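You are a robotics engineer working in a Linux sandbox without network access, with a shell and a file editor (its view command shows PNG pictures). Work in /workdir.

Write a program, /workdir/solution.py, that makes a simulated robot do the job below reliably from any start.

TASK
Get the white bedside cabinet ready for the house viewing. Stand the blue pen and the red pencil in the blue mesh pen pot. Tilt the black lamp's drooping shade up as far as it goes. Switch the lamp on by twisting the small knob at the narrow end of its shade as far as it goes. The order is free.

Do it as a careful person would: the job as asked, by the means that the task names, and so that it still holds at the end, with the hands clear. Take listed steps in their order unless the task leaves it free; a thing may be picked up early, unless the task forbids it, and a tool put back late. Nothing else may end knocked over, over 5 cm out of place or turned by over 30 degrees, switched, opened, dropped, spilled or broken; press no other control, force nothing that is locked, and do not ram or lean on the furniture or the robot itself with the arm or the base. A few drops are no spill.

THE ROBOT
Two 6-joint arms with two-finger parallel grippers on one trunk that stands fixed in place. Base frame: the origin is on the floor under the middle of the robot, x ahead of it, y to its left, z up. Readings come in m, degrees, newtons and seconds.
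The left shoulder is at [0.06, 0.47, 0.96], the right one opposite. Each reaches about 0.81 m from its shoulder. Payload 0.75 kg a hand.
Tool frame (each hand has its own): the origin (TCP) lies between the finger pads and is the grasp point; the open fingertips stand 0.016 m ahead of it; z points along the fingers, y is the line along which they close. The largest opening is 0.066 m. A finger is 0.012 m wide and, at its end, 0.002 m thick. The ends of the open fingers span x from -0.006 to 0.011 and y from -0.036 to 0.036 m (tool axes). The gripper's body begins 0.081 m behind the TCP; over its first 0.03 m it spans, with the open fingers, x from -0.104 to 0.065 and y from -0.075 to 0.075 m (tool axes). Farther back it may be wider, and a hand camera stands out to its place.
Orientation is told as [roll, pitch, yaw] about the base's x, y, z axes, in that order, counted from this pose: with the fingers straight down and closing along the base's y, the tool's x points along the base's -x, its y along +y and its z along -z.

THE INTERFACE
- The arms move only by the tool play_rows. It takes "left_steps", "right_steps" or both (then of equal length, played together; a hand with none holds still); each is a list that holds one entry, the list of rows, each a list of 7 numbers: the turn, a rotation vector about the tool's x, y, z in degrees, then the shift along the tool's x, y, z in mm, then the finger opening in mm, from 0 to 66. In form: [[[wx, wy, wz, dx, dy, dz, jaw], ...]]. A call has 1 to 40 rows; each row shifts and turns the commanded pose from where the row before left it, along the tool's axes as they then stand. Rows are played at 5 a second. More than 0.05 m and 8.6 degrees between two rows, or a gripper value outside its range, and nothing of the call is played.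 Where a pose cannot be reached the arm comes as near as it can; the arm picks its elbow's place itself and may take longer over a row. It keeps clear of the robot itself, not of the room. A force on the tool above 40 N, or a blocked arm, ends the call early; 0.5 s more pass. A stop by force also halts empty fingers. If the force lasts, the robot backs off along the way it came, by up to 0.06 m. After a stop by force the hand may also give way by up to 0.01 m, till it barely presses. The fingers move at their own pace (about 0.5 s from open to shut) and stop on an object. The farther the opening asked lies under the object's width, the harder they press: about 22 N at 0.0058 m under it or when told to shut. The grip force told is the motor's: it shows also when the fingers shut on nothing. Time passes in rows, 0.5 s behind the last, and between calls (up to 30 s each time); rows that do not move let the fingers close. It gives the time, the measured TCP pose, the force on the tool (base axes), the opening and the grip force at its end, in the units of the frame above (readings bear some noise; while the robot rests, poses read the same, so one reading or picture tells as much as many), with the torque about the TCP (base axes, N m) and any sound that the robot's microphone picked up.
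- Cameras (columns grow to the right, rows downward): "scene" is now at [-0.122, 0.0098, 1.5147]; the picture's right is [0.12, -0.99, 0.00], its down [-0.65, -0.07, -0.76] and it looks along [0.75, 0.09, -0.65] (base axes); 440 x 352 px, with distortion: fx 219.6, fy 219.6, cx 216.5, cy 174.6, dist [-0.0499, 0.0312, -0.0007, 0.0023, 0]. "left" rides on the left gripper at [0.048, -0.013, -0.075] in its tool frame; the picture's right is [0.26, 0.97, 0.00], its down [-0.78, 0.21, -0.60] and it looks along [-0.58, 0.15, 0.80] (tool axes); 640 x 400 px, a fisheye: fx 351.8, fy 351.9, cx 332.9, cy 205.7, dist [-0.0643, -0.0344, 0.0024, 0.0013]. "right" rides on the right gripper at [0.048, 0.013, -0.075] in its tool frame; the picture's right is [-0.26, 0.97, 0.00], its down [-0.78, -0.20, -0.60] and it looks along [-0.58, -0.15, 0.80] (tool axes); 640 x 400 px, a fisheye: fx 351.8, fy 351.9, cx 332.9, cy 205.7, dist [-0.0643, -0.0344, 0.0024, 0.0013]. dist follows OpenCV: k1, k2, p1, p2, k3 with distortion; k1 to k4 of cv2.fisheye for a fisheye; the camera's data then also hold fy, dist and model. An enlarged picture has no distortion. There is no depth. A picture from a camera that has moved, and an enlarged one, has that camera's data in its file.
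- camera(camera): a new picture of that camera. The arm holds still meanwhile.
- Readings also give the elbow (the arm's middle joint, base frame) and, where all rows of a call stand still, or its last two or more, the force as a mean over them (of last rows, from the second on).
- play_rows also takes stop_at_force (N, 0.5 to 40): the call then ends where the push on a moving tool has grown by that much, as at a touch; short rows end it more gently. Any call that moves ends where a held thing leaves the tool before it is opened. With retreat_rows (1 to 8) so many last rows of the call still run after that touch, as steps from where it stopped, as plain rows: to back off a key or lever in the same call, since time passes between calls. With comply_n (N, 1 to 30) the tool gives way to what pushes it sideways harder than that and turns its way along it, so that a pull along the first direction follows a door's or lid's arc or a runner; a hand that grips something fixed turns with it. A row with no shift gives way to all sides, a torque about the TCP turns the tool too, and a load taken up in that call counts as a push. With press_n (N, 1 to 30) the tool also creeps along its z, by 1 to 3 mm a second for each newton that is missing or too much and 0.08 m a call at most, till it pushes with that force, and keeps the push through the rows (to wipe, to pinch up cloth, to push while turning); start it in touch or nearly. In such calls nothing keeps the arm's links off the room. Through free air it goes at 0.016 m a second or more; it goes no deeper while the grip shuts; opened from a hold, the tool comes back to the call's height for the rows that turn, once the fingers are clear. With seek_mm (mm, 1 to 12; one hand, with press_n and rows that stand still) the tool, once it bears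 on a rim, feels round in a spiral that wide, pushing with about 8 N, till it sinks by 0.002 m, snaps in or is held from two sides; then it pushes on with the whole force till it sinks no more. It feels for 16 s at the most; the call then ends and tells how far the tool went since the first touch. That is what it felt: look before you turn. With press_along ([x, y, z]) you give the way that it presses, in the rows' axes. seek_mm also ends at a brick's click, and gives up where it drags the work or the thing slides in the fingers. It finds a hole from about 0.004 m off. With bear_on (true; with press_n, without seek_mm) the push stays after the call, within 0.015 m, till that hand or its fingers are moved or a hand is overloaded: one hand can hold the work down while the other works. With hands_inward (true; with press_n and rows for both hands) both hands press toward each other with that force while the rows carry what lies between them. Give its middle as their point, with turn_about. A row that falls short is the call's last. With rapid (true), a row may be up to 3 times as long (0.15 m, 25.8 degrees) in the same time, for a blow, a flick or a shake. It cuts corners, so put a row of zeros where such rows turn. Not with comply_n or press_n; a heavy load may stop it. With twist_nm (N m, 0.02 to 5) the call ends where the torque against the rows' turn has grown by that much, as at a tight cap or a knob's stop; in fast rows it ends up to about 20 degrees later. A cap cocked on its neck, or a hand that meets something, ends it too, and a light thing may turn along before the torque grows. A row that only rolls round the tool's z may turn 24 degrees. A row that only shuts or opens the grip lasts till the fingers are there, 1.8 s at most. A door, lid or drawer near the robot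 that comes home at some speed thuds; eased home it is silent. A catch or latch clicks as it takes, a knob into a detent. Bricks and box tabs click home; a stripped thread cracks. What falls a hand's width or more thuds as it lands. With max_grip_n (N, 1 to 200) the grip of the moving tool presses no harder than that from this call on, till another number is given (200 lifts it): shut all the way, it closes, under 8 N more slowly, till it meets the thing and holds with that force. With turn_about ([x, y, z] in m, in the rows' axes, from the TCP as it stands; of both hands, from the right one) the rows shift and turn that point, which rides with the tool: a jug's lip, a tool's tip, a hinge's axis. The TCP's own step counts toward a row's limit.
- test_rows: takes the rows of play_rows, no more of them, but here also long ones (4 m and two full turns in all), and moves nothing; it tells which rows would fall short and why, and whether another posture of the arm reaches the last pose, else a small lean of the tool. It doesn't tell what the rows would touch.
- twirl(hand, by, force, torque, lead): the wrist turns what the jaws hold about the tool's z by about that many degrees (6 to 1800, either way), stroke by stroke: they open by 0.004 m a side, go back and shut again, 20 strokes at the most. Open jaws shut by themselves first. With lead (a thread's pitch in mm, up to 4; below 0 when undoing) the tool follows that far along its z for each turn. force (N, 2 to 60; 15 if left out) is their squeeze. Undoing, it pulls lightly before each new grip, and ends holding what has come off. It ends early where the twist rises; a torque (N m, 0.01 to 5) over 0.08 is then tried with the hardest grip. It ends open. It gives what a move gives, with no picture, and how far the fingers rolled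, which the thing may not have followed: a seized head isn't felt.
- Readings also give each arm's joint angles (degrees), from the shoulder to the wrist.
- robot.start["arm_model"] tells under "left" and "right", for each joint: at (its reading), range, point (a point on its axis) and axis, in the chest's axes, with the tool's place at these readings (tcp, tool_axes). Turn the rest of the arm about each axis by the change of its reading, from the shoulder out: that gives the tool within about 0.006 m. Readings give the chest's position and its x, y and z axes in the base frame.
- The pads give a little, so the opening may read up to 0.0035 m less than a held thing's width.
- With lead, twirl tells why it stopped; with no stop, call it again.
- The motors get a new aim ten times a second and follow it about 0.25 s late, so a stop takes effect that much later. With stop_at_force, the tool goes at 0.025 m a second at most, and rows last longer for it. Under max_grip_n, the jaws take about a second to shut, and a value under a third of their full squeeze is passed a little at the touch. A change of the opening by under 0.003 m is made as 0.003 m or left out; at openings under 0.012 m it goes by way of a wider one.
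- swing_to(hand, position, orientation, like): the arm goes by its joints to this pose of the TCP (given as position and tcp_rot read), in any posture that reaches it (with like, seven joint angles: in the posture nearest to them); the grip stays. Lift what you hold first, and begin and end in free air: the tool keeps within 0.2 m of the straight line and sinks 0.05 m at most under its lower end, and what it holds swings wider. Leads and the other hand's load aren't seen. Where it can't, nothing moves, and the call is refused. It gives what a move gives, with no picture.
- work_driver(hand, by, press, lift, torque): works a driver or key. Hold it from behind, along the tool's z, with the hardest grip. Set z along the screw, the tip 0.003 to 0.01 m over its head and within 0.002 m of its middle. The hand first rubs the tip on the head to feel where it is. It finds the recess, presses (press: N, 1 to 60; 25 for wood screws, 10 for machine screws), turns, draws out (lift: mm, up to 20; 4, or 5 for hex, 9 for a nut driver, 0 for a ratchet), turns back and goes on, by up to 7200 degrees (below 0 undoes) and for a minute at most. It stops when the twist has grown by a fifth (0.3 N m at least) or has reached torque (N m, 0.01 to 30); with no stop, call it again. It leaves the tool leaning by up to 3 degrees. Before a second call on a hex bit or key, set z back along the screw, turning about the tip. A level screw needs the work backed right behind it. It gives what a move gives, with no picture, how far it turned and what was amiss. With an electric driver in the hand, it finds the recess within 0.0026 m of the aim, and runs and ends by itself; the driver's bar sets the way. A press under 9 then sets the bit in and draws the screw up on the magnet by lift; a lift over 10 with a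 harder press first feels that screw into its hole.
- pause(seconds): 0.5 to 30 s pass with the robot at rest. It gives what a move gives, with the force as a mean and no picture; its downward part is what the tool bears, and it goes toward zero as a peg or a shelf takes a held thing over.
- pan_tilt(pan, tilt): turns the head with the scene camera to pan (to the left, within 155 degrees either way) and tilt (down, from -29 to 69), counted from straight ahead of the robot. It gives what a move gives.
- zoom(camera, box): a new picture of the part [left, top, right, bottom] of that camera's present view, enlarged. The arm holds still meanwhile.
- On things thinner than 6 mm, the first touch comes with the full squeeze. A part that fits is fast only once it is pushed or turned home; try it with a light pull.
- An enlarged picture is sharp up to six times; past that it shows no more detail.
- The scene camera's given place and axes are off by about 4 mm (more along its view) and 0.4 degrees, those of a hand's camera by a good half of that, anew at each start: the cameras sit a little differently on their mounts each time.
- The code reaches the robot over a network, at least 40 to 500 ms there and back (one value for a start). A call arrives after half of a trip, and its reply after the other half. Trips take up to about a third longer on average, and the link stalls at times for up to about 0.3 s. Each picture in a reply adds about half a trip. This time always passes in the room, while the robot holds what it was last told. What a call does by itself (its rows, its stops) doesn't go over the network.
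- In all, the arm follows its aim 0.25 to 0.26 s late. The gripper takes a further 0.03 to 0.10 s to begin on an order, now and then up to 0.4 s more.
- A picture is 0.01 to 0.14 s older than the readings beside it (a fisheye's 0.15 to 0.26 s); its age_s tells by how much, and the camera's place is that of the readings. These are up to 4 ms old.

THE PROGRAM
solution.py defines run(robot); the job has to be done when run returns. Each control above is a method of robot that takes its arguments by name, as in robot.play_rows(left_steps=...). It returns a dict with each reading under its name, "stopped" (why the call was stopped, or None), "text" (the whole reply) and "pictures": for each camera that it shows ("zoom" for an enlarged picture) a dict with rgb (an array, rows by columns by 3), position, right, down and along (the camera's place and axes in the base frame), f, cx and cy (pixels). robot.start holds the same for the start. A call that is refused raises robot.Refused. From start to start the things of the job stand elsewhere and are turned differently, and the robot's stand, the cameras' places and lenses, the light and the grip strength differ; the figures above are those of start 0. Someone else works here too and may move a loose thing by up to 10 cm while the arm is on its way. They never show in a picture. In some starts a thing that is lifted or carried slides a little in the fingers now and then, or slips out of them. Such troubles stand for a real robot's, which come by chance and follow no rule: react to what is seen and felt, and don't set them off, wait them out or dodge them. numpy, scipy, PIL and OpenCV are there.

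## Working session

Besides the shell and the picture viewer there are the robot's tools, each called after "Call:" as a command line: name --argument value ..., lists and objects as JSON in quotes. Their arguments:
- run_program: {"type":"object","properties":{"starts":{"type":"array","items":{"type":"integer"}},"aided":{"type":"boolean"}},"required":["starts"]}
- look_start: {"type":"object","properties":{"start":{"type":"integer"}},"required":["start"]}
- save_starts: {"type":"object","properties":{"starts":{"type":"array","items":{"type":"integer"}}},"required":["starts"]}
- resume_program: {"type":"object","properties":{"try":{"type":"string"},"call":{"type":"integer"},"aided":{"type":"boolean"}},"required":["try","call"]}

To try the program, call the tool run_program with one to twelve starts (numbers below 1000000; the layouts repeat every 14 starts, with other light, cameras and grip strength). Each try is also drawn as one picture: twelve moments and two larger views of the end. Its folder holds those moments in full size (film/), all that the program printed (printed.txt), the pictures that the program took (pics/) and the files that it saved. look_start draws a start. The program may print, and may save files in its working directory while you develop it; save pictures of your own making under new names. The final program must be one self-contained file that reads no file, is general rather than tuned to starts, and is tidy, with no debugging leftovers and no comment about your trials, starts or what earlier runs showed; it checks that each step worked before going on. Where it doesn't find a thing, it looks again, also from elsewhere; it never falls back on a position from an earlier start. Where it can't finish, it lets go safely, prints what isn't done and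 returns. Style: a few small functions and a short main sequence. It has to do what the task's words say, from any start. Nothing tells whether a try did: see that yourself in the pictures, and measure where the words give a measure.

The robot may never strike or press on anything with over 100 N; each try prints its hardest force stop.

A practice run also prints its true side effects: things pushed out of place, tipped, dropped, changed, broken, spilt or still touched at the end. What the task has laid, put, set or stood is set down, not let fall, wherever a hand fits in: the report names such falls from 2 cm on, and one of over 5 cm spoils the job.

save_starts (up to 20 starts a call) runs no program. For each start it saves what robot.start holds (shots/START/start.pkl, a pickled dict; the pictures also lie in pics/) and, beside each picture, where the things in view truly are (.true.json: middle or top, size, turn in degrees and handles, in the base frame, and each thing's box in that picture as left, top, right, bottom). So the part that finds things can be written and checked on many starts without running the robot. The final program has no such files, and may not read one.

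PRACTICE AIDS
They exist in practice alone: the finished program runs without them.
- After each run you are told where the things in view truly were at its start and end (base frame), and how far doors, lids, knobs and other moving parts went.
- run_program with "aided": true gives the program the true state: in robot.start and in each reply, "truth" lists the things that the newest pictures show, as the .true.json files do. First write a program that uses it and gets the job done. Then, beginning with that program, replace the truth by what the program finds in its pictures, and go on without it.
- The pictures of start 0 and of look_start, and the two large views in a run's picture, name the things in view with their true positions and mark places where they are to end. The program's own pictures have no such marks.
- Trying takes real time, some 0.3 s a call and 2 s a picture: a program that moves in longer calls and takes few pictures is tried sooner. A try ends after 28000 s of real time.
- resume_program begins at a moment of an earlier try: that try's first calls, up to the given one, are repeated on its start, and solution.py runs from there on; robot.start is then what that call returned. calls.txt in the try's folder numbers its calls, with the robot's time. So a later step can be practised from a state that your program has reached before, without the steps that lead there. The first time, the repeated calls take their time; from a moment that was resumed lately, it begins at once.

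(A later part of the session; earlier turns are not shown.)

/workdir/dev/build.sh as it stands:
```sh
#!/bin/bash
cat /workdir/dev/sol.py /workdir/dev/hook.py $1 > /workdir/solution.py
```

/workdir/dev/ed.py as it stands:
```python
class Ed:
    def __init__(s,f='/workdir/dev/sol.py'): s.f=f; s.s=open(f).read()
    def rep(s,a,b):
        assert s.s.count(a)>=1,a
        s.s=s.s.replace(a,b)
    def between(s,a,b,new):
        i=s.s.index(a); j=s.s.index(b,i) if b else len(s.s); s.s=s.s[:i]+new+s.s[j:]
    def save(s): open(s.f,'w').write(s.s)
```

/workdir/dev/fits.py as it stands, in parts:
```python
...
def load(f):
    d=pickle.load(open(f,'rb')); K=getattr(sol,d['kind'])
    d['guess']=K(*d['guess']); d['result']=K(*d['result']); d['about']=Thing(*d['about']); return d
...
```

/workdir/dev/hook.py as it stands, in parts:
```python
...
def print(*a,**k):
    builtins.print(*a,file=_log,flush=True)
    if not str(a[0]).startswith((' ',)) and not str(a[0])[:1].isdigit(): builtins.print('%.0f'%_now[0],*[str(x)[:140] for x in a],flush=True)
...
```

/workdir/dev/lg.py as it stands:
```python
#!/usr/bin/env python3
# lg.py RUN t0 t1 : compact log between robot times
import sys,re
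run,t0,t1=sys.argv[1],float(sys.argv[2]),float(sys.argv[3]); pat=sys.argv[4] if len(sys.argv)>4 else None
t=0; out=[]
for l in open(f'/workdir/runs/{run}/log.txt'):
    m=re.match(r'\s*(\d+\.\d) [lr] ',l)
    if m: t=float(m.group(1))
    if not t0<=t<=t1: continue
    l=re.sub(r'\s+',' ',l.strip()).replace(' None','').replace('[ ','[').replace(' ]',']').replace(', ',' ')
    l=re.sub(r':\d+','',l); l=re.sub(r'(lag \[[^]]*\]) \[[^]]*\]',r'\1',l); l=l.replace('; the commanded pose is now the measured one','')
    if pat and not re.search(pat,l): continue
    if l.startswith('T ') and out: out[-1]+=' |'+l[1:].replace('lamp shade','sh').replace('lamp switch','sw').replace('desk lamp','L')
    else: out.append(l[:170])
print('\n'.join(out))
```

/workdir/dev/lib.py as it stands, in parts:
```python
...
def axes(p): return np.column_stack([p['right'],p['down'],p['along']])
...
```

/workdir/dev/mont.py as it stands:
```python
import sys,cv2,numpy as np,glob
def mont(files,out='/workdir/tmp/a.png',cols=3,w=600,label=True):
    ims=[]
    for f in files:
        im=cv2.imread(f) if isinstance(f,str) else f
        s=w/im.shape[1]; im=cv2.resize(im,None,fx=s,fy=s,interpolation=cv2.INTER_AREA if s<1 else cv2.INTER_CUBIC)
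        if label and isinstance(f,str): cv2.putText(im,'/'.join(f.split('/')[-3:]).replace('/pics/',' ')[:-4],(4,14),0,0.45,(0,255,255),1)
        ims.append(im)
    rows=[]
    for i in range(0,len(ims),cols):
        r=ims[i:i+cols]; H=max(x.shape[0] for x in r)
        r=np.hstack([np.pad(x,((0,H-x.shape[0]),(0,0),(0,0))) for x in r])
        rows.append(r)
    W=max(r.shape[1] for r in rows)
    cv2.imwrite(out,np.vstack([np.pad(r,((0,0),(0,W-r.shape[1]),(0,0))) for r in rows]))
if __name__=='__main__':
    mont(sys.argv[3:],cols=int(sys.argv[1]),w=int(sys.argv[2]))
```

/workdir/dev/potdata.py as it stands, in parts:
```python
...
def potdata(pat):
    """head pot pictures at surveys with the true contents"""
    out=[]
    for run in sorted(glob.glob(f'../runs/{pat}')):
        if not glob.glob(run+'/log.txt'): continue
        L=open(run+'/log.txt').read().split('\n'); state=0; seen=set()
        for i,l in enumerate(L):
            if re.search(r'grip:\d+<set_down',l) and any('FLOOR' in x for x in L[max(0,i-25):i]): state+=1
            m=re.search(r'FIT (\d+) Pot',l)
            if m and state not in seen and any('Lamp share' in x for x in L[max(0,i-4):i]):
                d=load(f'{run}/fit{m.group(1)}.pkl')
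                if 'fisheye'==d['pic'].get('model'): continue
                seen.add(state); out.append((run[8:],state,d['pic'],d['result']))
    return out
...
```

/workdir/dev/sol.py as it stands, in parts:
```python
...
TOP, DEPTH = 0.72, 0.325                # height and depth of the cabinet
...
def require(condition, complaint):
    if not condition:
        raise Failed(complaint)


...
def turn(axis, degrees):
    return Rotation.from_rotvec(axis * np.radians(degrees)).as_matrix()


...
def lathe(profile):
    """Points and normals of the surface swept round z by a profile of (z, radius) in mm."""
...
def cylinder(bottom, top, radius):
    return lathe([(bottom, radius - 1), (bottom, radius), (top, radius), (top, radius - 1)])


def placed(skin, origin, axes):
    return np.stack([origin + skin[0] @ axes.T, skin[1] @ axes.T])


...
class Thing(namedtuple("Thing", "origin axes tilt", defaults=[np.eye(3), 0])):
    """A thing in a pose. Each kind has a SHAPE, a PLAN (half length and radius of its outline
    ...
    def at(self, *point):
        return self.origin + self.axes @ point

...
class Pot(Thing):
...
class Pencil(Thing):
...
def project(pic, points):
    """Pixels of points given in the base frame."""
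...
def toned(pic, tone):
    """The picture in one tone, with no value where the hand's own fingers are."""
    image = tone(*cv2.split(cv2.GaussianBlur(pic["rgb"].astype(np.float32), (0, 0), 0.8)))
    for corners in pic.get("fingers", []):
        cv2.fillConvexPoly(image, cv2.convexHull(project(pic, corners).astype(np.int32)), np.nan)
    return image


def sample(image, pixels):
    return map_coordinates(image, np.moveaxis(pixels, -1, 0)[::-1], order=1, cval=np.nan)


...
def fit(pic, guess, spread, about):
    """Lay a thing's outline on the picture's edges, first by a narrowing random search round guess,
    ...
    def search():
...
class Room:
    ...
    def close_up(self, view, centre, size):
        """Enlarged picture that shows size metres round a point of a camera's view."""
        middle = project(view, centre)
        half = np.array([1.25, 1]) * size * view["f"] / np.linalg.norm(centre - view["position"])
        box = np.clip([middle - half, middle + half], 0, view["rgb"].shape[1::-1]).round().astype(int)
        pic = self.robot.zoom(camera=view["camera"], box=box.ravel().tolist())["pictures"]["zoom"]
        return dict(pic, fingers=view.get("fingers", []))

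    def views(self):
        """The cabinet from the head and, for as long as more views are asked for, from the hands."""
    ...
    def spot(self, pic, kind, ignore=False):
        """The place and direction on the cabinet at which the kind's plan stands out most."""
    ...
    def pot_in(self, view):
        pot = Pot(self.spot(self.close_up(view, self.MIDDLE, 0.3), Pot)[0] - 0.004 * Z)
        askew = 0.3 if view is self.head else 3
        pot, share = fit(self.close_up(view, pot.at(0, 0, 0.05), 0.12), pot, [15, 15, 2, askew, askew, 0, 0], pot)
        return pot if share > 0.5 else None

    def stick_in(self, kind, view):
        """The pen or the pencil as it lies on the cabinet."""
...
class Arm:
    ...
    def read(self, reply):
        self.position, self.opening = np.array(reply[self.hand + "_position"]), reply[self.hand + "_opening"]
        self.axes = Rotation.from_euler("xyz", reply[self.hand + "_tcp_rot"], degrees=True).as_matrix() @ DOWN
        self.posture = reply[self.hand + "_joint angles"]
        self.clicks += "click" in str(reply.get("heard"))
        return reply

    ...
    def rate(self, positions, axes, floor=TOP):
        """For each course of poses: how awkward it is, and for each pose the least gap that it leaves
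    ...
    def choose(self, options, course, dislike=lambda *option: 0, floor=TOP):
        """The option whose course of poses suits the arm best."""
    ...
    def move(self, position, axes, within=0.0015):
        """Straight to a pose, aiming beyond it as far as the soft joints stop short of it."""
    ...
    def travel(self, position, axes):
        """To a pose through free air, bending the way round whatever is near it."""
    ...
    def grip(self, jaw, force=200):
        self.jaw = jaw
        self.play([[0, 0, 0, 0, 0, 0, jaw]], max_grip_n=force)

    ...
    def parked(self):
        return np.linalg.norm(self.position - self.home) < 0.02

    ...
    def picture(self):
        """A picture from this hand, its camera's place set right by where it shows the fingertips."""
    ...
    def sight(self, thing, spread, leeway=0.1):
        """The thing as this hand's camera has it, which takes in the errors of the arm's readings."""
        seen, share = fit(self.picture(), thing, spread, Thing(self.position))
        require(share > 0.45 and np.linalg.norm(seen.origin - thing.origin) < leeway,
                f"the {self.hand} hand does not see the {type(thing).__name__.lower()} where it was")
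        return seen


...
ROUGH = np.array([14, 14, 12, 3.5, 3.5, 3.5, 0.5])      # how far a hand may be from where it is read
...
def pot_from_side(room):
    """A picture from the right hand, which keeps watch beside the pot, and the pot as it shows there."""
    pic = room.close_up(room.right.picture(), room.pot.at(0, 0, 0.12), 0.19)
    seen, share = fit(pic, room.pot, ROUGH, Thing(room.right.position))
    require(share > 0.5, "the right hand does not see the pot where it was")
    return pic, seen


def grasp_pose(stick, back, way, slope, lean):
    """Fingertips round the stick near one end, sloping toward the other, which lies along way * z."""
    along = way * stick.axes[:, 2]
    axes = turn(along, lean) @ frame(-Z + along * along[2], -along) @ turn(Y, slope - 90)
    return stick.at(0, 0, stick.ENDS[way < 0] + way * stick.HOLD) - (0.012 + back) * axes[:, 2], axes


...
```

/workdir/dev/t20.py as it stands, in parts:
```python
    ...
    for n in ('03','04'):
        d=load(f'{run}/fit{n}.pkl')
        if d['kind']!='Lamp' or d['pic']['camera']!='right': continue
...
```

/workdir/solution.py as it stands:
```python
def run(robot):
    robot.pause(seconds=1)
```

```bash
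cd /workdir/dev; cat fits.py; cat > t27.py <<'E'
import re,glob
for run in sorted(glob.glob('../runs/01[79]*')+glob.glob('../runs/02[01]*')):
    L=open(run+'/log.txt').read().split('\n'); out=[]; cur=None; kind=None
    for i,l in enumerate(L):
        if 'TOUCH' in l: kind=l.split()[1]
        m=re.match(r'\s*([\d.]+) l (\S+) .* o ([\d.]+) q',l)
        if not m: continue
        o=float(m.group(3))*1000
        if re.match(r'grip:\d+<pick_up',m.group(2)) and o<20:
            cur=[kind,round(o,1)]; out.append(cur)
            t=[x for x in L[i+1:i+3] if ' T pen' in x]
        elif cur is not None:
            if o>20: cur=None
            elif abs(o-cur[-1])>.35: cur+= [m.group(2).split('<')[1].split(':')[0],round(o,1)]
    print(run[8:],out)
E
python3 t27.py
```

```text
import sol,pickle,glob,numpy as np
from sol import *
np.set_printoptions(precision=3,suppress=True,linewidth=200)
def load(f):
    d=pickle.load(open(f,'rb')); K=getattr(sol,d['kind'])
    d['guess']=K(*d['guess']); d['result']=K(*d['result']); d['about']=Thing(*d['about']); return d
def handpose(pic,hand):
    s=1 if hand=='right' else -1
    C=np.column_stack([[-.26*s,.97,0],[-.78,-.205*s,-.6],[-.58,-.15*s,.8]]); U,_,V=np.linalg.svd(C); C=U@V
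    A=np.column_stack([pic['right'],pic['down'],pic['along']])@C.T
    return Thing(pic['position']-A@[.048,.013*s,-.075],A)
def hand_of(d):
    return min(('left','right'),key=lambda h:np.linalg.norm(handpose(d['pic'],h).origin-np.mean([f[:4].mean(0) for f in d['pic']['fingers']],0)))
def overlay(pic,ls):
    im=pic['rgb'][:,:,::-1].copy()
    for l,col in zip(ls,[(0,255,0),(0,200,255)]):
        s=l.skin()
        for u,v in project(pic,s[0,outline(pic,s,.004)]):
            if abs(u)<3000 and abs(v)<3000: cv2.circle(im,(int(u+.5),int(v+.5)),1 if col[1]==255 else 0,col,-1)
    return im
017_start0 [['Pen', 8.4], ['Pencil', 5.6]]
017_start3 [['Pen', 0.0], ['Pen', 10.8], ['Pencil', 6.1, 'hang_over_pot', 5.4]]
017_start5 [['Pen', 8.5, 'back_off', 0.0], ['Pen', 8.2], ['Pencil', 5.4]]
019_start0 [['Pen', 8.3], ['Pencil', 5.7]]
019_start1 [['Pen', 7.8], ['Pencil', 5.5]]
019_start10 [['Pen', 11.1, 'travel', 10.7, 'set_down', 11.1], ['Pencil', 5.6]]
019_start2 [['Pen', 10.9], ['Pencil', 5.4]]
019_start3 [['Pen', 8.2], ['Pencil', 6.1]]
019_start7 [['Pen', 8.4], ['Pencil', 5.5]]
020_start11 [['Pen', 8.2], ['Pencil', 6.1, 'hang_over_pot', 5.3]]
020_start12 [['Pen', 8.4], ['Pencil', 6.2]]
020_start13 [['Pen', 0.0], ['Pen', 8.5], ['Pencil', 6.1]]
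020_start4 [['Pen', 10.9, 'hang_over_pot', 8.5], ['Pencil', 6.3, 'hang_over_pot', 5.6]]
020_start5 [['Pen', 8.2], ['Pencil', 5.4]]
020_start6 [['Pen', 10.7, 'set_down', 8.6], ['Pencil', 6.0]]
020_start8 [['Pen', 10.9], ['Pencil', 5.5]]
020_start9 [['Pen', 11.0], ['Pencil', 5.8]]
021_start100 [['Pen', 10.6], ['Pencil', 5.6]]
021_start101 [['Pen', 8.4, 'hang_over_pot', 8.0], ['Pencil', 6.3, 'back_off', 5.9]]
021_start102 [['Pen', 8.9], ['Pencil', 5.9]]
021_start103 [['Pen', 7.9], ['Pencil', 5.5]]
021_start104 [['Pen', 10.8]]
021_start105 [['Pen', 8.4], ['Pencil', 6.2]]
021_start106 [['Pen', 11.0, 'hang_over_pot', 10.6], ['Pencil', 5.3]]
021_start107 [['Pen', 10.9], ['Pencil', 6.2, 'set_down', 5.5]]
021_start108 [['Pen', 10.8, 'back_off', 11.8, 'back_off', 0.0], ['Pencil', 5.6], ['Pen', 8.7, 'put_in_pot', 0.0]]
021_start109 [['Pen', 8.4], ['Pencil', 6.0, 'hang_over_pot', 5.4]]
021_start110 [['Pen', 8.2], ['Pencil', 6.1]]
021_start111 [['Pen', 8.2], ['Pencil', 5.8, 'back_off', 5.4]]
```

```bash
cd /workdir/dev; cat > t28.py <<'E'
from fits import *
import re,sys
from mont import mont
ims=[]
for run in sorted(glob.glob('../runs/019*')+glob.glob('../runs/02[01]*')):
    L=open(run+'/log.txt').read().split('\n')
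    idx=[i for i,l in enumerate(L) if 'STICK' in l and ' Pen ' in L[i-1]]
    if not idx: continue
    n=re.search(r'FIT (\d+)',L[idx[-1]-1]).group(1); d=load(f'{run}/fit{n}.pkl'); p=d['pic']; r=d['result']
    c=project(p,r.at(0,0,-.015)).astype(int); im=p['rgb'][:,:,::-1].copy()
    im=(255*(im/255.)**.6).astype(np.uint8)
    for z in (-.05,-.04,-.03,-.02,-.01,0):
        u,v=project(p,r.at(0,0,z)); cv2.line(im,(int(u)+14,int(v)),(int(u)+22,int(v)),(0,0,255) if z==-.02 else (0,255,0),1)
    im=np.pad(im,((100,100),(100,100),(0,0))); c+=100
    im=cv2.resize(im[c[1]-80:c[1]+70,c[0]-80:c[0]+40],None,fx=2,fy=2,interpolation=cv2.INTER_CUBIC); cv2.putText(im,run[8:],(3,290),0,.5,(0,255,255),1); ims.append(im)
mont(ims,cols=7,w=240)
E
python3 t28.py; python3 lg.py 020_start13 120 190 "TOUCH|MISS|grip<pick|FAILED|FIT|pen" | cut -c1-200
```

```text
FIT 15 Pen share 0.90 at [0.4387 0.2814 0.7222] moved mm [-0.4 -0.3 1.3] rot [0.6 -0.6 0.3] z [-0.605 -0.795 0.053]
125.4 l grip<pick_up [0.3877 0.2166 0.7706] lag [0.8 -0.8 1.9] F [-1.3 -0.8 4.1] o 0.036 q [49 35 102 -30 52 122]
TOUCH Pen (-1 62 0) [-3.3 1.5 2.9]
FIT 16 Pen share 0.88 at [0.4405 0.2831 0.7241] moved mm [1.7 1.7 -0.9] rot [-0.8 0.3 0.3] z [-0.6 -0.797 0.067]
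MISS [3.1 4.2 1.4]
TOUCH Pen (-1 62 0) [3.3 -0.3 3.3]
FIT 17 Pen share 0.85 at [0.4374 0.278 0.7261] moved mm [-3.1 -5.1 -1.3] rot [-1.1 0.4 0.9] z [-0.586 -0.806 0.087]
MISS [6.6 1.2 3.]
TOUCH Pen (-1 62 0) [2.5 -5. 4.3]
FIT 18 Pen share 0.91 at [0.4345 0.2732 0.7288] moved mm [-2.9 -4.9 -1.5] rot [-1.6 -0.3 0.8] z [-0.576 -0.811 0.107]
MISS [2.5 3.7 1.]
150.2 l grip<pick_up [0.4006 0.2194 0.7477] lag [2.1 -1.9 7.3] F [1.1 -1.5 -0.7] o 0.0 q [47 38 102 -31 48 123] | pen [0.424 0.255 0.726] -124.0 35
FAILED: the fingers closed on nothing
standing the pen in the pot: the fingers closed on nothing | pen [0.422 0.256 0.726] -124.0 17 | pen [0.437 0.247 0.725] -125.0 179
FIT 19 Lamp share 0.96 at [0.4765 -0.0906 0.7115] moved mm [-0. 0. 0.] rot [0. 0. -0.] tilt 34.8 cap moved [-0. -0. 0.]
FIT 20 Pot share 0.99 at [0.5503 0.215 0.7192] moved mm [0.3 -1. -0.8] rot [-0.1 0.1 0.] z [0.002 0.001 1.]
FIT 21 Pen share 0.84 at [0.4503 0.2657 0.7241] moved mm [-1.7 -2.3 0.1] rot [0. -0. -0.6] z [0.568 0.823 0.]
FIT 22 Pot share 0.99 at [0.5503 0.2149 0.7192] moved mm [0.3 -1.1 -0.8] rot [-0.1 0.1 0.] z [0.001 0.001 1.]
FIT 23 Pot share 0.82 at [0.5577 0.2125 0.7303] moved mm [7.4 -2.5 11.1] rot [1.6 0.9 -1.4] z [0.016 -0.027 1.]
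```

View /workdir/tmp/a.png

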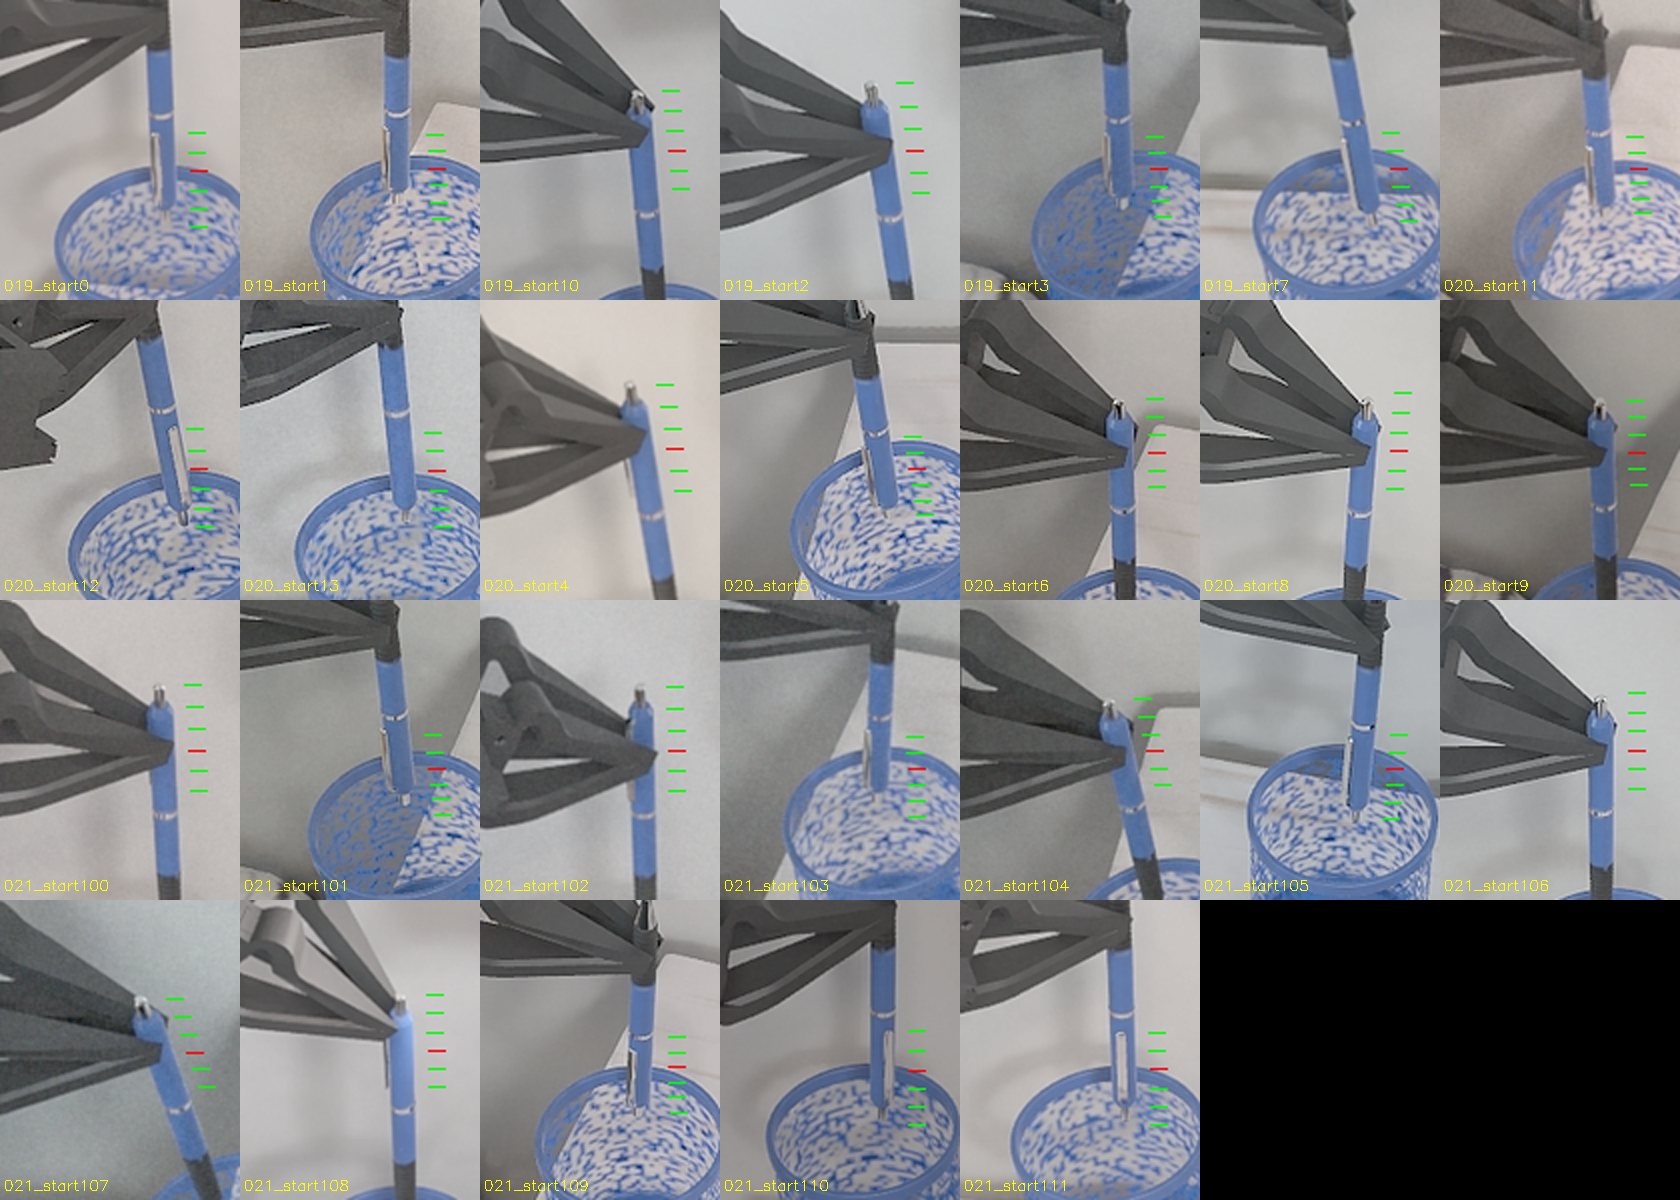

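```bash
cd /workdir/dev; cat > t29.py <<'E'
import re,glob,numpy as np
R=[]
for run in sorted(glob.glob('../runs/019*')+glob.glob('../runs/02[01]*')):
    for l in open(run+'/log.txt'):
        m=re.search(r'CHOOSE (.*) cost ([\d.]+) gaps \[([^]]*)\]',l)
        if m: R.append((min(map(float,m.group(3).split())),run[8:],m.group(1),m.group(2)))
R.sort()
import collections
G=collections.defaultdict(list)
for r in R: G[(r[2].count(','),r[2].startswith('(('))].append(r)
for k,v in G.items(): print(k,len(v),v[:6])
E
python3 t29.py; grep -n "fingers" sol.py fits.py hook.py | cut -c1-160
```

```text
(2, False) 69 [(-0.022, '021_start106', '(1, 76, 24)', '64.8'), (0.014, '021_start104', '(-1, 62, 0)', '2.3'), (0.014, '021_start104', '(1, 62, 0)', '2.3'), (0.014, '021_start104', '(1, 62, 0)', '2.3'), (0.015, '021_start104', '(1, 62, 0)', '2.0'), (0.015, '021_start104', '(1, 62, 0)', '2.0')]
(1, False) 104 [(-0.004, '021_start105', '(-105,)', '43.1'), (-0.004, '021_start105', '(-60,)', '37.8'), (-0.001, '019_start0', '(-10, 10)', '25.4'), (-0.001, '019_start1', '(-10, 10)', '25.7'), (-0.001, '019_start10', '(-10, 10)', '25.4'), (-0.001, '019_start2', '(-10, 10)', '25.5')]
(3, True) 161 [(0.066, '021_start107', '((0.28, -0.24, 0.92), 180)', '0.0'), (0.066, '021_start107', '((0.28, -0.24, 0.92), 180)', '0.0'), (0.077, '021_start111', '((0.3, -0.2, 1.05), 180)', '0.0'), (0.078, '021_start111', '((0.3, -0.2, 1.05), 180)', '0.0'), (0.078, '021_start111', '((0.3, -0.2, 1.05), 180)', '0.0'), (0.078, '021_start111', '((0.3, -0.2, 1.05), 180)', '0.0')]
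sol.py:21:DOWN = np.diag([-1.0, 1.0, -1.0])       # tool axes with the fingers straight down
sol.py:196:    """The picture in one tone, with no value where the hand's own fingers are."""
sol.py:198:    for corners in pic.get("fingers", []):
sol.py:294:        return dict(pic, fingers=view.get("fingers", []))
sol.py:537:        """Bring the camera to one of the places, with the target upright between the open fingers."""
sol.py:552:                    fingers=[self.position + hull @ self.axes.T for hull in hulls])
sol.py:573:    """The fingers under the shade, at a gap from it."""
sol.py:590:    require(0.005 < arm.opening < 0.016, "the lamp's stem is not in the fingers")
sol.py:641:    raise Failed("the fingers do not come to rest round the knob")
sol.py:647:    require(0.006 < arm.opening < 0.013, "the knob is not in the fingers")
sol.py:649:    require(arm.opening > 0.006, "the knob slid out of the fingers")
sol.py:733:    require(0.003 < arm.opening < 0.015, "the fingers closed on nothing")
sol.py:760:    return dict(pic, position=eye.origin, fingers=[], **dict(zip(("right", "down", "along"), eye.axes.T)))
fits.py:13:    return min(('left','right'),key=lambda h:np.linalg.norm(handpose(d['pic'],h).origin-np.mean([f[:4].mean(0) for f in d['pic']['fingers']],0)))
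```

```bash
cd /workdir/dev; cp sol.py sol_v4.py; cat > e30.py <<'E'
from ed import Ed
e=Ed()
e.rep('''    """The picture in one tone, with no value where the hand's own fingers are."""''','''    """The picture in one tone, with no value where the bodies listed under "ignore" are."""''')
e.rep('pic.get("fingers", [])','pic["ignore"]')
e.rep('return dict(pic, fingers=view.get("fingers", []))','return dict(pic, ignore=view["ignore"] + list(ignore))')
e.rep('def close_up(self, view, centre, size):','def close_up(self, view, centre, size, ignore=()):')
e.rep('dict(robot.start["pictures"]["scene"], camera="scene")','dict(robot.start["pictures"]["scene"], camera="scene", ignore=[])')
e.rep('fingers=[self.position + hull','ignore=[self.position + hull')
e.rep('fingers=[], **dict','ignore=[], **dict')
e.rep('image = toned(pic, brightness)\n    return np.clip(sample(image, points + out)','image = toned(dict(pic, ignore=[]), brightness)\n    return np.clip(sample(image, points + out)')
e.rep('def spot(self, pic, kind, ignore=False):','def spot(self, pic, kind):')
e.rep('np.where(np.isnan(image) | ignore, np.nanmedian(image), image)','np.nan_to_num(image, nan=np.nanmedian(image))')
e.between('''        pic = self.close_up(view, self.MIDDLE, 0.3)
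        heights =''','''        pic, stick = self.close_up(view, place, 0.12)''','''        pot = self.pot_in(view) or self.pot
        bulk = placed(Pot.FILLED if kind in self.lifted else Pot.EMPTY, *pot[:2])[0]
        place, along = self.spot(self.close_up(view, self.MIDDLE, 0.3, [bulk]), kind)
''')
e.rep('''    SHAPE, PLAN, tone = cylinder(0, 98, 40), (0, 0.04), staticmethod(not_blue)
''','''    SHAPE, PLAN, tone = cylinder(0, 98, 40), (0, 0.04), staticmethod(not_blue)
    EMPTY, FILLED = cylinder(0, 100, 48), lathe([(0, 48), (130, 66), (160, 45)])       # room that it takes up
''')
e.rep('ENDS, HOLD, SIDE = (-0.05, 0.092), 0.03, 0.01','ENDS, HOLD, SIDE = (-0.05, 0.092), 0.036, 0.01')
e.rep('''        cost, _, excess = self.rate(*(np.array''','''        cost, gaps, excess = self.rate(*(np.array''')
e.rep('''arm's reach")
        return options[best]''','''arm's reach")
        require(gaps[best].min() > -0.015, f"there is no room for the {self.hand} hand")
        return options[best]''')
e.between('''    arm, pot = room.left, pot_from_side(room)[1]''','''    for _ in range(3):
        seen = touch_down''','''    arm, pots = room.left, pot_from_both(room)
    arm.grip(36)
    style = arm.choose(itertools.product((1, -1), (48, 55, 62, 69, 76), (0, -8, 8, -16, 16, -24, 24)),
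                       lambda *style: [grasp_pose(stick, back, *style) for back in (0.11, 0.07, 0.035, 0)],
                       lambda way, slope, lean: ((slope - 65) / 12) ** 2 + (lean / 7) ** 2, floor=TOP - 0.035)
    arm.travel(*grasp_pose(stick, 0.11, *style))
    for before, now in zip(pots, pot_from_both(room)):
        require(not (before and now) or np.linalg.norm(now.origin - before.origin) < 0.015, "the pot has been moved")
    arm.grip(66)
    seen = arm.sight(stick._replace(origin=stick.origin + 0.005 * Z), [16, 16, 0, 2, 2, 4, 0])
    arm.grip(36)
    arm.move(*grasp_pose(seen, 0.04, *style), within=0.004)
    seen = arm.sight(seen, [8, 8, 0, 2, 2, 2, 0], leeway=0.02)
''')
e.between('def pot_from_side(room):','def grasp_pose','''def pot_from_both(room):
    """The pot as the head and the right hand, which keeps watch beside it, see it; None where it is hidden."""
    return room.pot_in(room.head), room.pot_in(room.right.picture())


''')
e.rep('''    pic, seen = pot_from_side(room)
    eye =''','''    pic = room.close_up(room.right.picture(), room.pot.at(0, 0, 0.12), 0.19)
    seen, share = fit(pic, room.pot, ROUGH, Thing(room.right.position))
    require(share > 0.4, "the right hand does not see the pot where it was")
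    eye =''')
e.rep('''    room.pot = room.pot_in(room.head) or room.pot
    held, yaw = hang''','''    held, yaw = hang''')
e.between('def is_in_pot(kind, room):','# ---------------------------------------------------------------- the job','''def shows_in_pot(kind, room, view):
    """In the pot's mouth the pencil shows as a red bar, and the pen as an even one before the mottled mesh."""
    pot = room.pot_in(view)
    if pot is None:
        return False
    middles = np.mgrid[-30:31:2, -30:31:2, :1].T.reshape(-1, 1, 1, 3)
    bar = np.moveaxis(np.mgrid[-9:10:2, -2:3:2, :1][..., 0], 0, -1)
    bars = np.vstack([middles + bar @ turn(Z, yaw) for yaw in range(0, 180, 8)]) / 1000
    bars = bars[np.linalg.norm(bars, axis=-1).max((1, 2)) < Pot.RADIUS - 0.007]
    pic = room.close_up(view, pot.at(0, 0, Pot.HEIGHT / 2), 0.12)
    pixels = project(pic, pot.at(0, 0, Pot.HEIGHT) + bars @ pot.axes.T)
    red = (sample(toned(pic, not_red), pixels) < -0.15).mean((1, 2))
    mottle = np.abs(np.diff(sample(toned(pic, lambda red, green, blue: blue - red), pixels), axis=1)).mean((1, 2))
    print("   INPOT", kind.__name__, red.max().round(2), (mottle[red < 0.05].min() / np.median(mottle)).round(2))
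    return red.max() > 0.25 if kind is Pencil else mottle[red < 0.05].min() < np.median(mottle) / 4


def is_in_pot(kind, room):
    """The stick has been lifted, does not lie on the cabinet, and one of the cameras shows it in the pot."""
    return (kind in room.lifted and not room.stick_in(kind, room.head)
            and any(shows_in_pot(kind, room, view) for view in room.views()))


''')
e.rep('''    if not arm.parked():
        for step in (arm.relax, partial(arm.grip, 66), partial(arm.back_off, 0.06)):''','''    if arm.rate(arm.position[None, None], arm.axes[None, None])[1].min() < 0.04:
        for step in (arm.relax, partial(arm.grip, 66), partial(arm.back_off, 0.06)):''')
e.rep('"""The switch clicks half way, so a stroke without a click that follows a whole one ends at the stop."""','"""The switch clicks half way round, so the stroke after the one that clicks ends at the stop."""')
e.save()
E
python3 e30.py; sed -i "s/\['fingers'\]/['ignore']/" fits.py; grep -n "def put_in_pot" -A10 sol.py; grep -n "def let_go" -A18 sol.py
```

```text
805:def put_in_pot(kind, room):
806-    stick = room.find(kind)
807-    room.right.look_at(room.pot.at(0, 0, 0.12), itertools.product((0.24, 0.28), (-0.24, -0.18), (0.92, 0.97)))
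808-    held, yaw = hang_over_pot(room, pick_up(room, stick))
809-    for height in (0.105, 0.06, 0.015):
810-        room.left.move(*potting_pose(room.pot, held, height, yaw), within=0.005)
811-    print("   FLOOR at", potting_pose(room.pot, held, 0, yaw)[0])
812-    set_down(room.left)
813-
814-
815-def shows_in_pot(kind, room, view):
840:def let_go(arm):
841-    """After a mishap: lay a held stick back where it came from, open the hand and draw it back."""
842-    troubles = Failed, arm.robot.Refused
843-    with suppress(*troubles):
844-        arm.grip(arm.jaw)
845-        if len(arm.load) and arm.opening > 0.003:
846-            with suppress(*troubles):
847-                arm.travel(arm.source[0] - 0.07 * arm.source[1][:, 2], arm.source[1])
848-                arm.move(arm.source[0] + 0.015 * Z, arm.source[1], within=0.005)
849-            set_down(arm)
850-    arm.load = np.empty((0, 4))
851-    if arm.rate(arm.position[None, None], arm.axes[None, None])[1].min() < 0.04:
852-        for step in (arm.relax, partial(arm.grip, 66), partial(arm.back_off, 0.06)):
853-            with suppress(*troubles):
854-                step()
855-
856-
857-def accomplish(room, name, is_done, do):
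858-    """Look, act and look again, until the step is seen to be done."""
```

```bash
cd /workdir/dev; cat > e31.py <<'E'
from ed import Ed
e=Ed()
e.between('    def pot_in(self, view):','    def stick_in','''    def pot_in(self, view):
        """The pot where it last stood, or else where it stands out most."""
        askew = 0.3 if view is self.head else 3
        for known in (self.pot, None):
            x, y, _ = known.origin if known else self.spot(self.close_up(view, self.MIDDLE, 0.3), Pot)[0]
            pot = Pot(np.array([x, y, TOP]))
            pot, share = fit(self.close_up(view, pot.at(0, 0, 0.05), 0.12), pot, [15, 15, 2, askew, askew, 0, 0], pot)
            if share > 0.55:
                return pot

''')
e.rep('''    arm, pots = room.left, pot_from_both(room)
''','''    arm, pots = room.left, pot_from_both(room)
    room.pot = pots[0] or room.pot
''')
e.save()
E
python3 e31.py; cat > collect.py <<'E'

_in=is_in_pot; _seen=set()
def is_in_pot(kind,room):
    key=frozenset(room.lifted)
    if key not in _seen:
        _seen.add(key)
        for i,view in enumerate(room.views()):
            pot=room.pot_in(view)
            if pot:
                pic=room.close_up(view,pot.at(0,0,.049),.12)
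                pickle.dump(dict(pic=pic,pot=tuple(pot),view=i,state=len(key)),open('pot_%d_%d.pkl'%(len(key),i),'wb'))
    return _in(kind,room)
E
./build.sh collect.py; python3 -c "
import ast;ast.parse(open('/workdir/solution.py').read())"
```

```text
(no output)
```

Call:
run_program --starts '[104,106,108,111,112,113,114,115]' --aided true

```text
start 104: the program ran to its end; ended at 581 s after 362 calls; force stops 0; side effects: none; picture: runs/023_start104/film.png
truly, at the start (base frame, m): pen middle [0.332, 0.113, 0.725], turned -26.0 degrees; pen pot middle [0.374, 0.268, 0.769], turned 60.0 degrees; pencil middle [0.506, 0.122, 0.724], turned -3.0 degrees; lamp shade middle [0.447, -0.001, 0.986], turned to -28.0 degrees (shut -30.0, open 35.0); lamp switch middle [0.454, -0.053, 1.063], turned to -0.0 degrees (shut 0.0, open 90.0); desk lamp middle [0.46, -0.095, 0.871], turned -82.0 degrees
truly, at the end (base frame, m): pen middle [0.373, 0.263, 0.782], turned 115.0 degrees; pen pot middle [0.373, 0.268, 0.769], turned 60.0 degrees; pencil middle [0.387, 0.258, 0.796], turned 111.0 degrees; lamp shade middle [0.464, 0.004, 1.047], turned to 34.9 degrees (shut -30.0, open 35.0)
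truly, parts that move: lamp shade turns from -30 (shut) to 35 (open) degrees: -28 at the start, -28.4 to 35 on the way, 34.9 at the end; lamp switch turns from 0 (shut) to 90 (open) degrees: -0 at the start, -0 to 90 on the way, 90 at the end; cabinet left door turns from 0 (shut) to 105 (open) degrees: 0 at the start, 0 to 0 on the way, 0 at the end; tide pools book cover turns from 0 (shut) to 180 (open) degrees: -0 at the start, -0 to -0 on the way, -0 at the end; cabinet right door turns from 0 (shut) to 105 (open) degrees: 0 at the start, 0 to 0 on the way, 0 at the end
581 All done.

start 106: the program ran to its end; ended at 664 s after 403 calls; force stops 0; side effects: none; picture: runs/023_start106/film.png
truly, at the start (base frame, m): pen middle [0.403, 0.232, 0.725], turned -26.0 degrees; pen pot middle [0.536, 0.256, 0.769], turned -15.0 degrees; pencil middle [0.582, 0.065, 0.724], turned 157.0 degrees; lamp shade middle [0.497, -0.001, 0.986], turned to -28.0 degrees (shut -30.0, open 35.0); lamp switch middle [0.504, -0.053, 1.063], turned to -0.0 degrees (shut 0.0, open 90.0)
truly, at the end (base frame, m): pen middle [0.539, 0.251, 0.782], turned 98.0 degrees; pen pot middle [0.536, 0.256, 0.769], turned -15.0 degrees; pencil middle [0.552, 0.241, 0.799], turned -87.0 degrees; lamp shade middle [0.518, 0.002, 1.046], turned to 33.6 degrees (shut -30.0, open 35.0)
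truly, parts that move: lamp shade turns from -30 (shut) to 35 (open) degrees: -28 at the start, -28.3 to 35 on the way, 33.6 at the end; lamp switch turns from 0 (shut) to 90 (open) degrees: -0 at the start, -0 to 90 on the way, 90 at the end; cabinet left door turns from 0 (shut) to 105 (open) degrees: 0 at the start, 0 to 0 on the way, 0 at the end; tide pools book cover turns from 0 (shut) to 180 (open) degrees: -0 at the start, -0 to -0 on the way, -0 at the end; cabinet right door turns from 0 (shut) to 105 (open) degrees: 0 at the start, 0 to 0 on the way, 0 at the end
664 All done.

start 108: the program ran to its end; ended at 631 s after 411 calls; force stops 0; side effects: none; picture: runs/023_start108/film.png
truly, at the start (base frame, m): pen middle [0.388, 0.162, 0.725], turned 79.0 degrees; pen pot middle [0.495, 0.147, 0.769], turned 153.0 degrees; pencil middle [0.303, 0.04, 0.724], turned 103.0 degrees; lamp shade middle [0.447, -0.001, 0.986], turned to -28.0 degrees (shut -30.0, open 35.0); lamp switch middle [0.454, -0.053, 1.063], turned to -0.0 degrees (shut 0.0, open 90.0); desk lamp middle [0.46, -0.095, 0.871], turned -82.0 degrees
truly, at the end (base frame, m): pen middle [0.487, 0.128, 0.79], turned -98.0 degrees; pen pot middle [0.495, 0.147, 0.769], turned 153.0 degrees; pencil middle [0.497, 0.131, 0.796], turned -89.0 degrees; lamp shade middle [0.475, 0.001, 1.047], turned to 34.6 degrees (shut -30.0, open 35.0)
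truly, parts that move: lamp shade turns from -30 (shut) to 35 (open) degrees: -28 at the start, -28.3 to 35 on the way, 34.6 at the end; lamp switch turns from 0 (shut) to 90 (open) degrees: -0 at the start, -0 to 90 on the way, 90 at the end; tide pools book cover turns from 0 (shut) to 180 (open) degrees: -0 at the start, -0 to -0 on the way, -0 at the end; cabinet left door turns from 0 (shut) to 105 (open) degrees: 0 at the start, 0 to 0 on the way, 0 at the end; cabinet right door turns from 0 (shut) to 105 (open) degrees: 0 at the start, 0 to 0 on the way, 0 at the end
184 standing the pen in the pot: the left hand does not see the pen where it was
631 All done.

start 111: the program ran to its end; ended at 548 s after 371 calls; force stops 0; side effects: none; picture: runs/023_start111/film.png
truly, at the start (base frame, m): pen middle [0.421, 0.257, 0.725], turned -130.0 degrees; pen pot middle [0.547, 0.213, 0.769], turned 128.0 degrees; pencil middle [0.333, 0.079, 0.724], turned 23.0 degrees; lamp shade middle [0.447, -0.001, 0.986], turned to -28.0 degrees (shut -30.0, open 35.0)
truly, at the end (base frame, m): pen middle [0.545, 0.206, 0.783], turned -45.0 degrees; pen pot middle [0.545, 0.214, 0.769], turned 127.0 degrees; pencil middle [0.563, 0.207, 0.798], turned -57.0 degrees; lamp shade middle [0.465, 0.003, 1.047], turned to 34.9 degrees (shut -30.0, open 35.0)
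truly, parts that move: lamp shade turns from -30 (shut) to 35 (open) degrees: -28 at the start, -28.3 to 35 on the way, 34.9 at the end; lamp switch turns from 0 (shut) to 90 (open) degrees: -0 at the start, -0 to 90 on the way, 90 at the end; cabinet left door turns from 0 (shut) to 105 (open) degrees: 0 at the start, 0 to 0 on the way, 0 at the end; tide pools book cover turns from 0 (shut) to 180 (open) degrees: -0 at the start, -0 to -0 on the way, -0 at the end; cabinet right door turns from 0 (shut) to 105 (open) degrees: 0 at the start, 0 to 0 on the way, 0 at the end
548 All done.

start 112: the program ran to its end; ended at 593 s after 392 calls; force stops 0; side effects: none; picture: runs/023_start112/film.png
truly, at the start (base frame, m): pen middle [0.35, 0.306, 0.725], turned -23.0 degrees; pen pot middle [0.538, 0.269, 0.769], turned 44.0 degrees; pencil middle [0.438, 0.101, 0.724], turned -16.0 degrees; lamp shade middle [0.447, -0.001, 0.986], turned to -28.0 degrees (shut -30.0, open 35.0); lamp switch middle [0.454, -0.053, 1.063], turned to -0.0 degrees (shut 0.0, open 90.0); desk lamp middle [0.46, -0.095, 0.871], turned -82.0 degrees
truly, at the end (base frame, m): pen middle [0.526, 0.268, 0.784], turned -57.0 degrees; pen pot middle [0.528, 0.274, 0.769], turned 42.0 degrees; pencil middle [0.541, 0.264, 0.795], turned 119.0 degrees; lamp shade middle [0.465, 0.002, 1.047], turned to 35.0 degrees (shut -30.0, open 35.0)
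truly, parts that move: lamp shade turns from -30 (shut) to 35 (open) degrees: -28 at the start, -28.3 to 35 on the way, 35 at the end; lamp switch turns from 0 (shut) to 90 (open) degrees: -0 at the start, -0 to 90 on the way, 90 at the end; cabinet left door turns from 0 (shut) to 105 (open) degrees: 0 at the start, 0 to 0 on the way, 0 at the end; tide pools book cover turns from 0 (shut) to 180 (open) degrees: -0 at the start, -0 to -0 on the way, -0 at the end; cabinet right door turns from 0 (shut) to 105 (open) degrees: 0 at the start, 0 to 0 on the way, 0 at the end
321 standing the pencil in the pot: the left hand does not see the pencil where it was
593 All done.

start 113: the program ran to its end; ended at 633 s after 363 calls; force stops 0; side effects: none; picture: runs/023_start113/film.png
truly, at the start (base frame, m): pen middle [0.48, 0.162, 0.725], turned 139.0 degrees; pen pot middle [0.432, 0.329, 0.769], turned -108.0 degrees; pencil middle [0.344, 0.049, 0.724], turned -92.0 degrees; lamp shade middle [0.447, 0.049, 0.986], turned to -28.0 degrees (shut -30.0, open 35.0); lamp switch middle [0.454, -0.003, 1.063], turned to -0.0 degrees (shut 0.0, open 90.0); desk lamp middle [0.46, -0.045, 0.871], turned -82.0 degrees
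truly, at the end (base frame, m): pen middle [0.425, 0.319, 0.784], turned -61.0 degrees; pen pot middle [0.432, 0.329, 0.769], turned -108.0 degrees; pencil middle [0.446, 0.316, 0.797], turned 95.0 degrees; lamp shade middle [0.466, 0.053, 1.046], turned to 33.3 degrees (shut -30.0, open 35.0)
truly, parts that move: lamp shade turns from -30 (shut) to 35 (open) degrees: -28 at the start, -28.4 to 35 on the way, 33.3 at the end; lamp switch turns from 0 (shut) to 90 (open) degrees: -0 at the start, -0 to 90 on the way, 90 at the end; tide pools book cover turns from 0 (shut) to 180 (open) degrees: -0 at the start, -0 to -0 on the way, -0 at the end; cabinet left door turns from 0 (shut) to 105 (open) degrees: 0 at the start, 0 to 0 on the way, 0 at the end; cabinet right door turns from 0 (shut) to 105 (open) degrees: 0 at the start, 0 to 0 on the way, 0 at the end
633 All done.

start 114: the program ran to its end; ended at 685 s after 400 calls; force stops 0; side effects: none; picture: runs/023_start114/film.png
truly, at the start (base frame, m): pen middle [0.376, 0.212, 0.725], turned 33.0 degrees; pen pot middle [0.566, 0.203, 0.769], turned -145.0 degrees; pencil middle [0.559, 0.108, 0.724], turned 168.0 degrees; lamp shade middle [0.497, -0.001, 0.986], turned to -28.0 degrees (shut -30.0, open 35.0); lamp switch middle [0.504, -0.053, 1.063], turned to -0.0 degrees (shut 0.0, open 90.0)
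truly, at the end (base frame, m): pen middle [0.57, 0.199, 0.781], turned 125.0 degrees; pen pot middle [0.566, 0.203, 0.769], turned -144.0 degrees; pencil middle [0.584, 0.196, 0.797], turned -53.0 degrees; lamp shade middle [0.516, 0.004, 1.047], turned to 34.8 degrees (shut -30.0, open 35.0)
truly, parts that move: lamp shade turns from -30 (shut) to 35 (open) degrees: -28 at the start, -28.4 to 35 on the way, 34.8 at the end; lamp switch turns from 0 (shut) to 90 (open) degrees: -0 at the start, -0 to 90 on the way, 90 at the end; tide pools book cover turns from 0 (shut) to 180 (open) degrees: -0 at the start, -0 to -0 on the way, -0 at the end; cabinet left door turns from 0 (shut) to 105 (open) degrees: 0 at the start, 0 to 0 on the way, 0 at the end; cabinet right door turns from 0 (shut) to 105 (open) degrees: 0 at the start, 0 to 0 on the way, 0 at the end
685 All done.

start 115: the program ran to its end; ended at 619 s after 364 calls; force stops 0; side effects: none; picture: runs/023_start115/film.png
truly, at the start (base frame, m): pen middle [0.314, 0.139, 0.725], turned 37.0 degrees; pen pot middle [0.398, 0.305, 0.769], turned -179.0 degrees; pencil middle [0.535, 0.112, 0.724], turned -65.0 degrees; lamp shade middle [0.447, -0.001, 0.986], turned to -28.0 degrees (shut -30.0, open 35.0); lamp switch middle [0.454, -0.053, 1.063], turned to -0.0 degrees (shut 0.0, open 90.0); desk lamp middle [0.46, -0.095, 0.871], turned -82.0 degrees
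truly, at the end (base frame, m): pen middle [0.394, 0.299, 0.783], turned -75.0 degrees; pen pot middle [0.397, 0.305, 0.769], turned -179.0 degrees; pencil middle [0.409, 0.291, 0.796], turned 95.0 degrees; lamp shade middle [0.47, 0.0, 1.047], turned to 34.7 degrees (shut -30.0, open 35.0)
truly, parts that move: lamp shade turns from -30 (shut) to 35 (open) degrees: -28 at the start, -28.3 to 35 on the way, 34.7 at the end; lamp switch turns from 0 (shut) to 90 (open) degrees: -0 at the start, -0 to 90 on the way, 90 at the end; cabinet left door turns from 0 (shut) to 105 (open) degrees: 0 at the start, 0 to 0 on the way, 0 at the end; tide pools book cover turns from 0 (shut) to 180 (open) degrees: -0 at the start, -0 to -0 on the way, -0 at the end; cabinet right door turns from 0 (shut) to 105 (open) degrees: 0 at the start, 0 to 0 on the way, 0 at the end
619 All done.
```

```bash
cd /workdir/dev; cat > t32.py <<'E'
import re,glob,sys
for run in sorted(sum([glob.glob('../runs/'+p+'*') for p in sys.argv[1:]],[])):
    last=None;where='';out=[];up=False
    for l in open(run+'/log.txt'):
        m=re.match(r'\s*([\d.]+) ([lr]) (\S+)',l)
        if m: where=m.group(2)+':'+re.sub(r':\d+','',m.group(3)).replace('push_shade_up','psu')
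        m=re.search(r'T lamp shade \[.*?\] (\S+)',l)
        if m:
            v=float(m.group(1))
            if v>34.5: up=True
            if up and (last is None or abs(v-last)>.25): out.append('%s %.1f'%(where,v)); last=v
    print(run[8:],out)
E
python3 t32.py 019 020 021 023
```

```text
019_start0 ['l:psu<raise_shade 35.0', 'r:twist_knob<switch_on 34.7', 'r:twist_knob<switch_on 34.4']
019_start1 ['l:press<psu 35.0']
019_start10 ['l:press<psu 35.0', 'r:grip<twist_knob 34.2']
019_start2 ['l:psu<raise_shade 35.0', 'r:grip<twist_knob 34.5', 'r:grip<twist_knob 34.0']
019_start3 ['l:psu<raise_shade 34.9']
019_start7 ['l:psu<raise_shade 35.0', 'r:grip<twist_knob 34.7']
020_start11 ['l:psu<raise_shade 35.0', 'r:relax<twist_knob 34.7']
020_start12 ['l:psu<raise_shade 35.0']
020_start13 ['l:psu<raise_shade 35.0', 'r:grip<twist_knob 34.5']
020_start4 ['l:psu<raise_shade 35.0', 'r:grip<twist_knob 34.7']
020_start5 ['l:psu<raise_shade 35.0', 'r:relax<twist_knob 34.7']
020_start6 ['l:psu<raise_shade 35.0', 'r:grip<twist_knob 34.6']
020_start8 ['l:press<psu 35.0', 'r:relax<twist_knob 34.7']
020_start9 ['l:psu<raise_shade 35.0', 'r:grip<twist_knob 34.5']
021_start100 ['l:psu<raise_shade 35.0', 'r:grip<twist_knob 34.3']
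021_start101 ['l:psu<raise_shade 34.7', 'l:press<psu 35.0', 'r:grip<twist_knob 34.4']
021_start102 ['l:psu<raise_shade 35.0', 'r:grip<twist_knob 34.6']
021_start103 ['l:psu<raise_shade 35.0', 'r:grip<twist_knob 34.7']
021_start104 ['l:psu<raise_shade 35.0']
021_start105 ['l:psu<raise_shade 35.0', 'l:travel<hang_over_pot 34.6', 'r:grip<twist_knob 34.1']
021_start106 ['l:press<psu 35.0', 'r:grip<twist_knob 34.6']
021_start107 ['l:psu<raise_shade 35.0']
021_start108 ['l:press<psu 35.0', 'r:grip<twist_knob 34.4', 'r:grip<twist_knob 33.7']
021_start109 ['l:psu<raise_shade 35.0', 'r:grip<twist_knob 34.2']
021_start110 ['l:psu<raise_shade 35.0', 'r:grip<twist_knob 34.6', 'r:grip<twist_knob 34.0']
021_start111 ['l:psu<raise_shade 35.0', 'r:grip<twist_knob 34.5', 'r:twist_knob<switch_on 34.2']
023_start104 ['l:psu<raise_shade 35.0']
023_start106 ['l:press<psu 35.0', 'r:grip<twist_knob 34.1', 'r:grip<twist_knob 33.7']
023_start108 ['l:press<psu 35.0', 'r:grip<twist_knob 34.7']
023_start111 ['l:psu<raise_shade 35.0']
023_start112 ['l:psu<raise_shade 35.0']
023_start113 ['l:press<psu 35.0', 'r:grip<twist_knob 33.9', 'r:grip<twist_knob 33.5']
023_start114 ['l:press<psu 35.0']
023_start115 ['l:press<psu 35.0', 'r:twist_knob<switch_on 34.7']
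```

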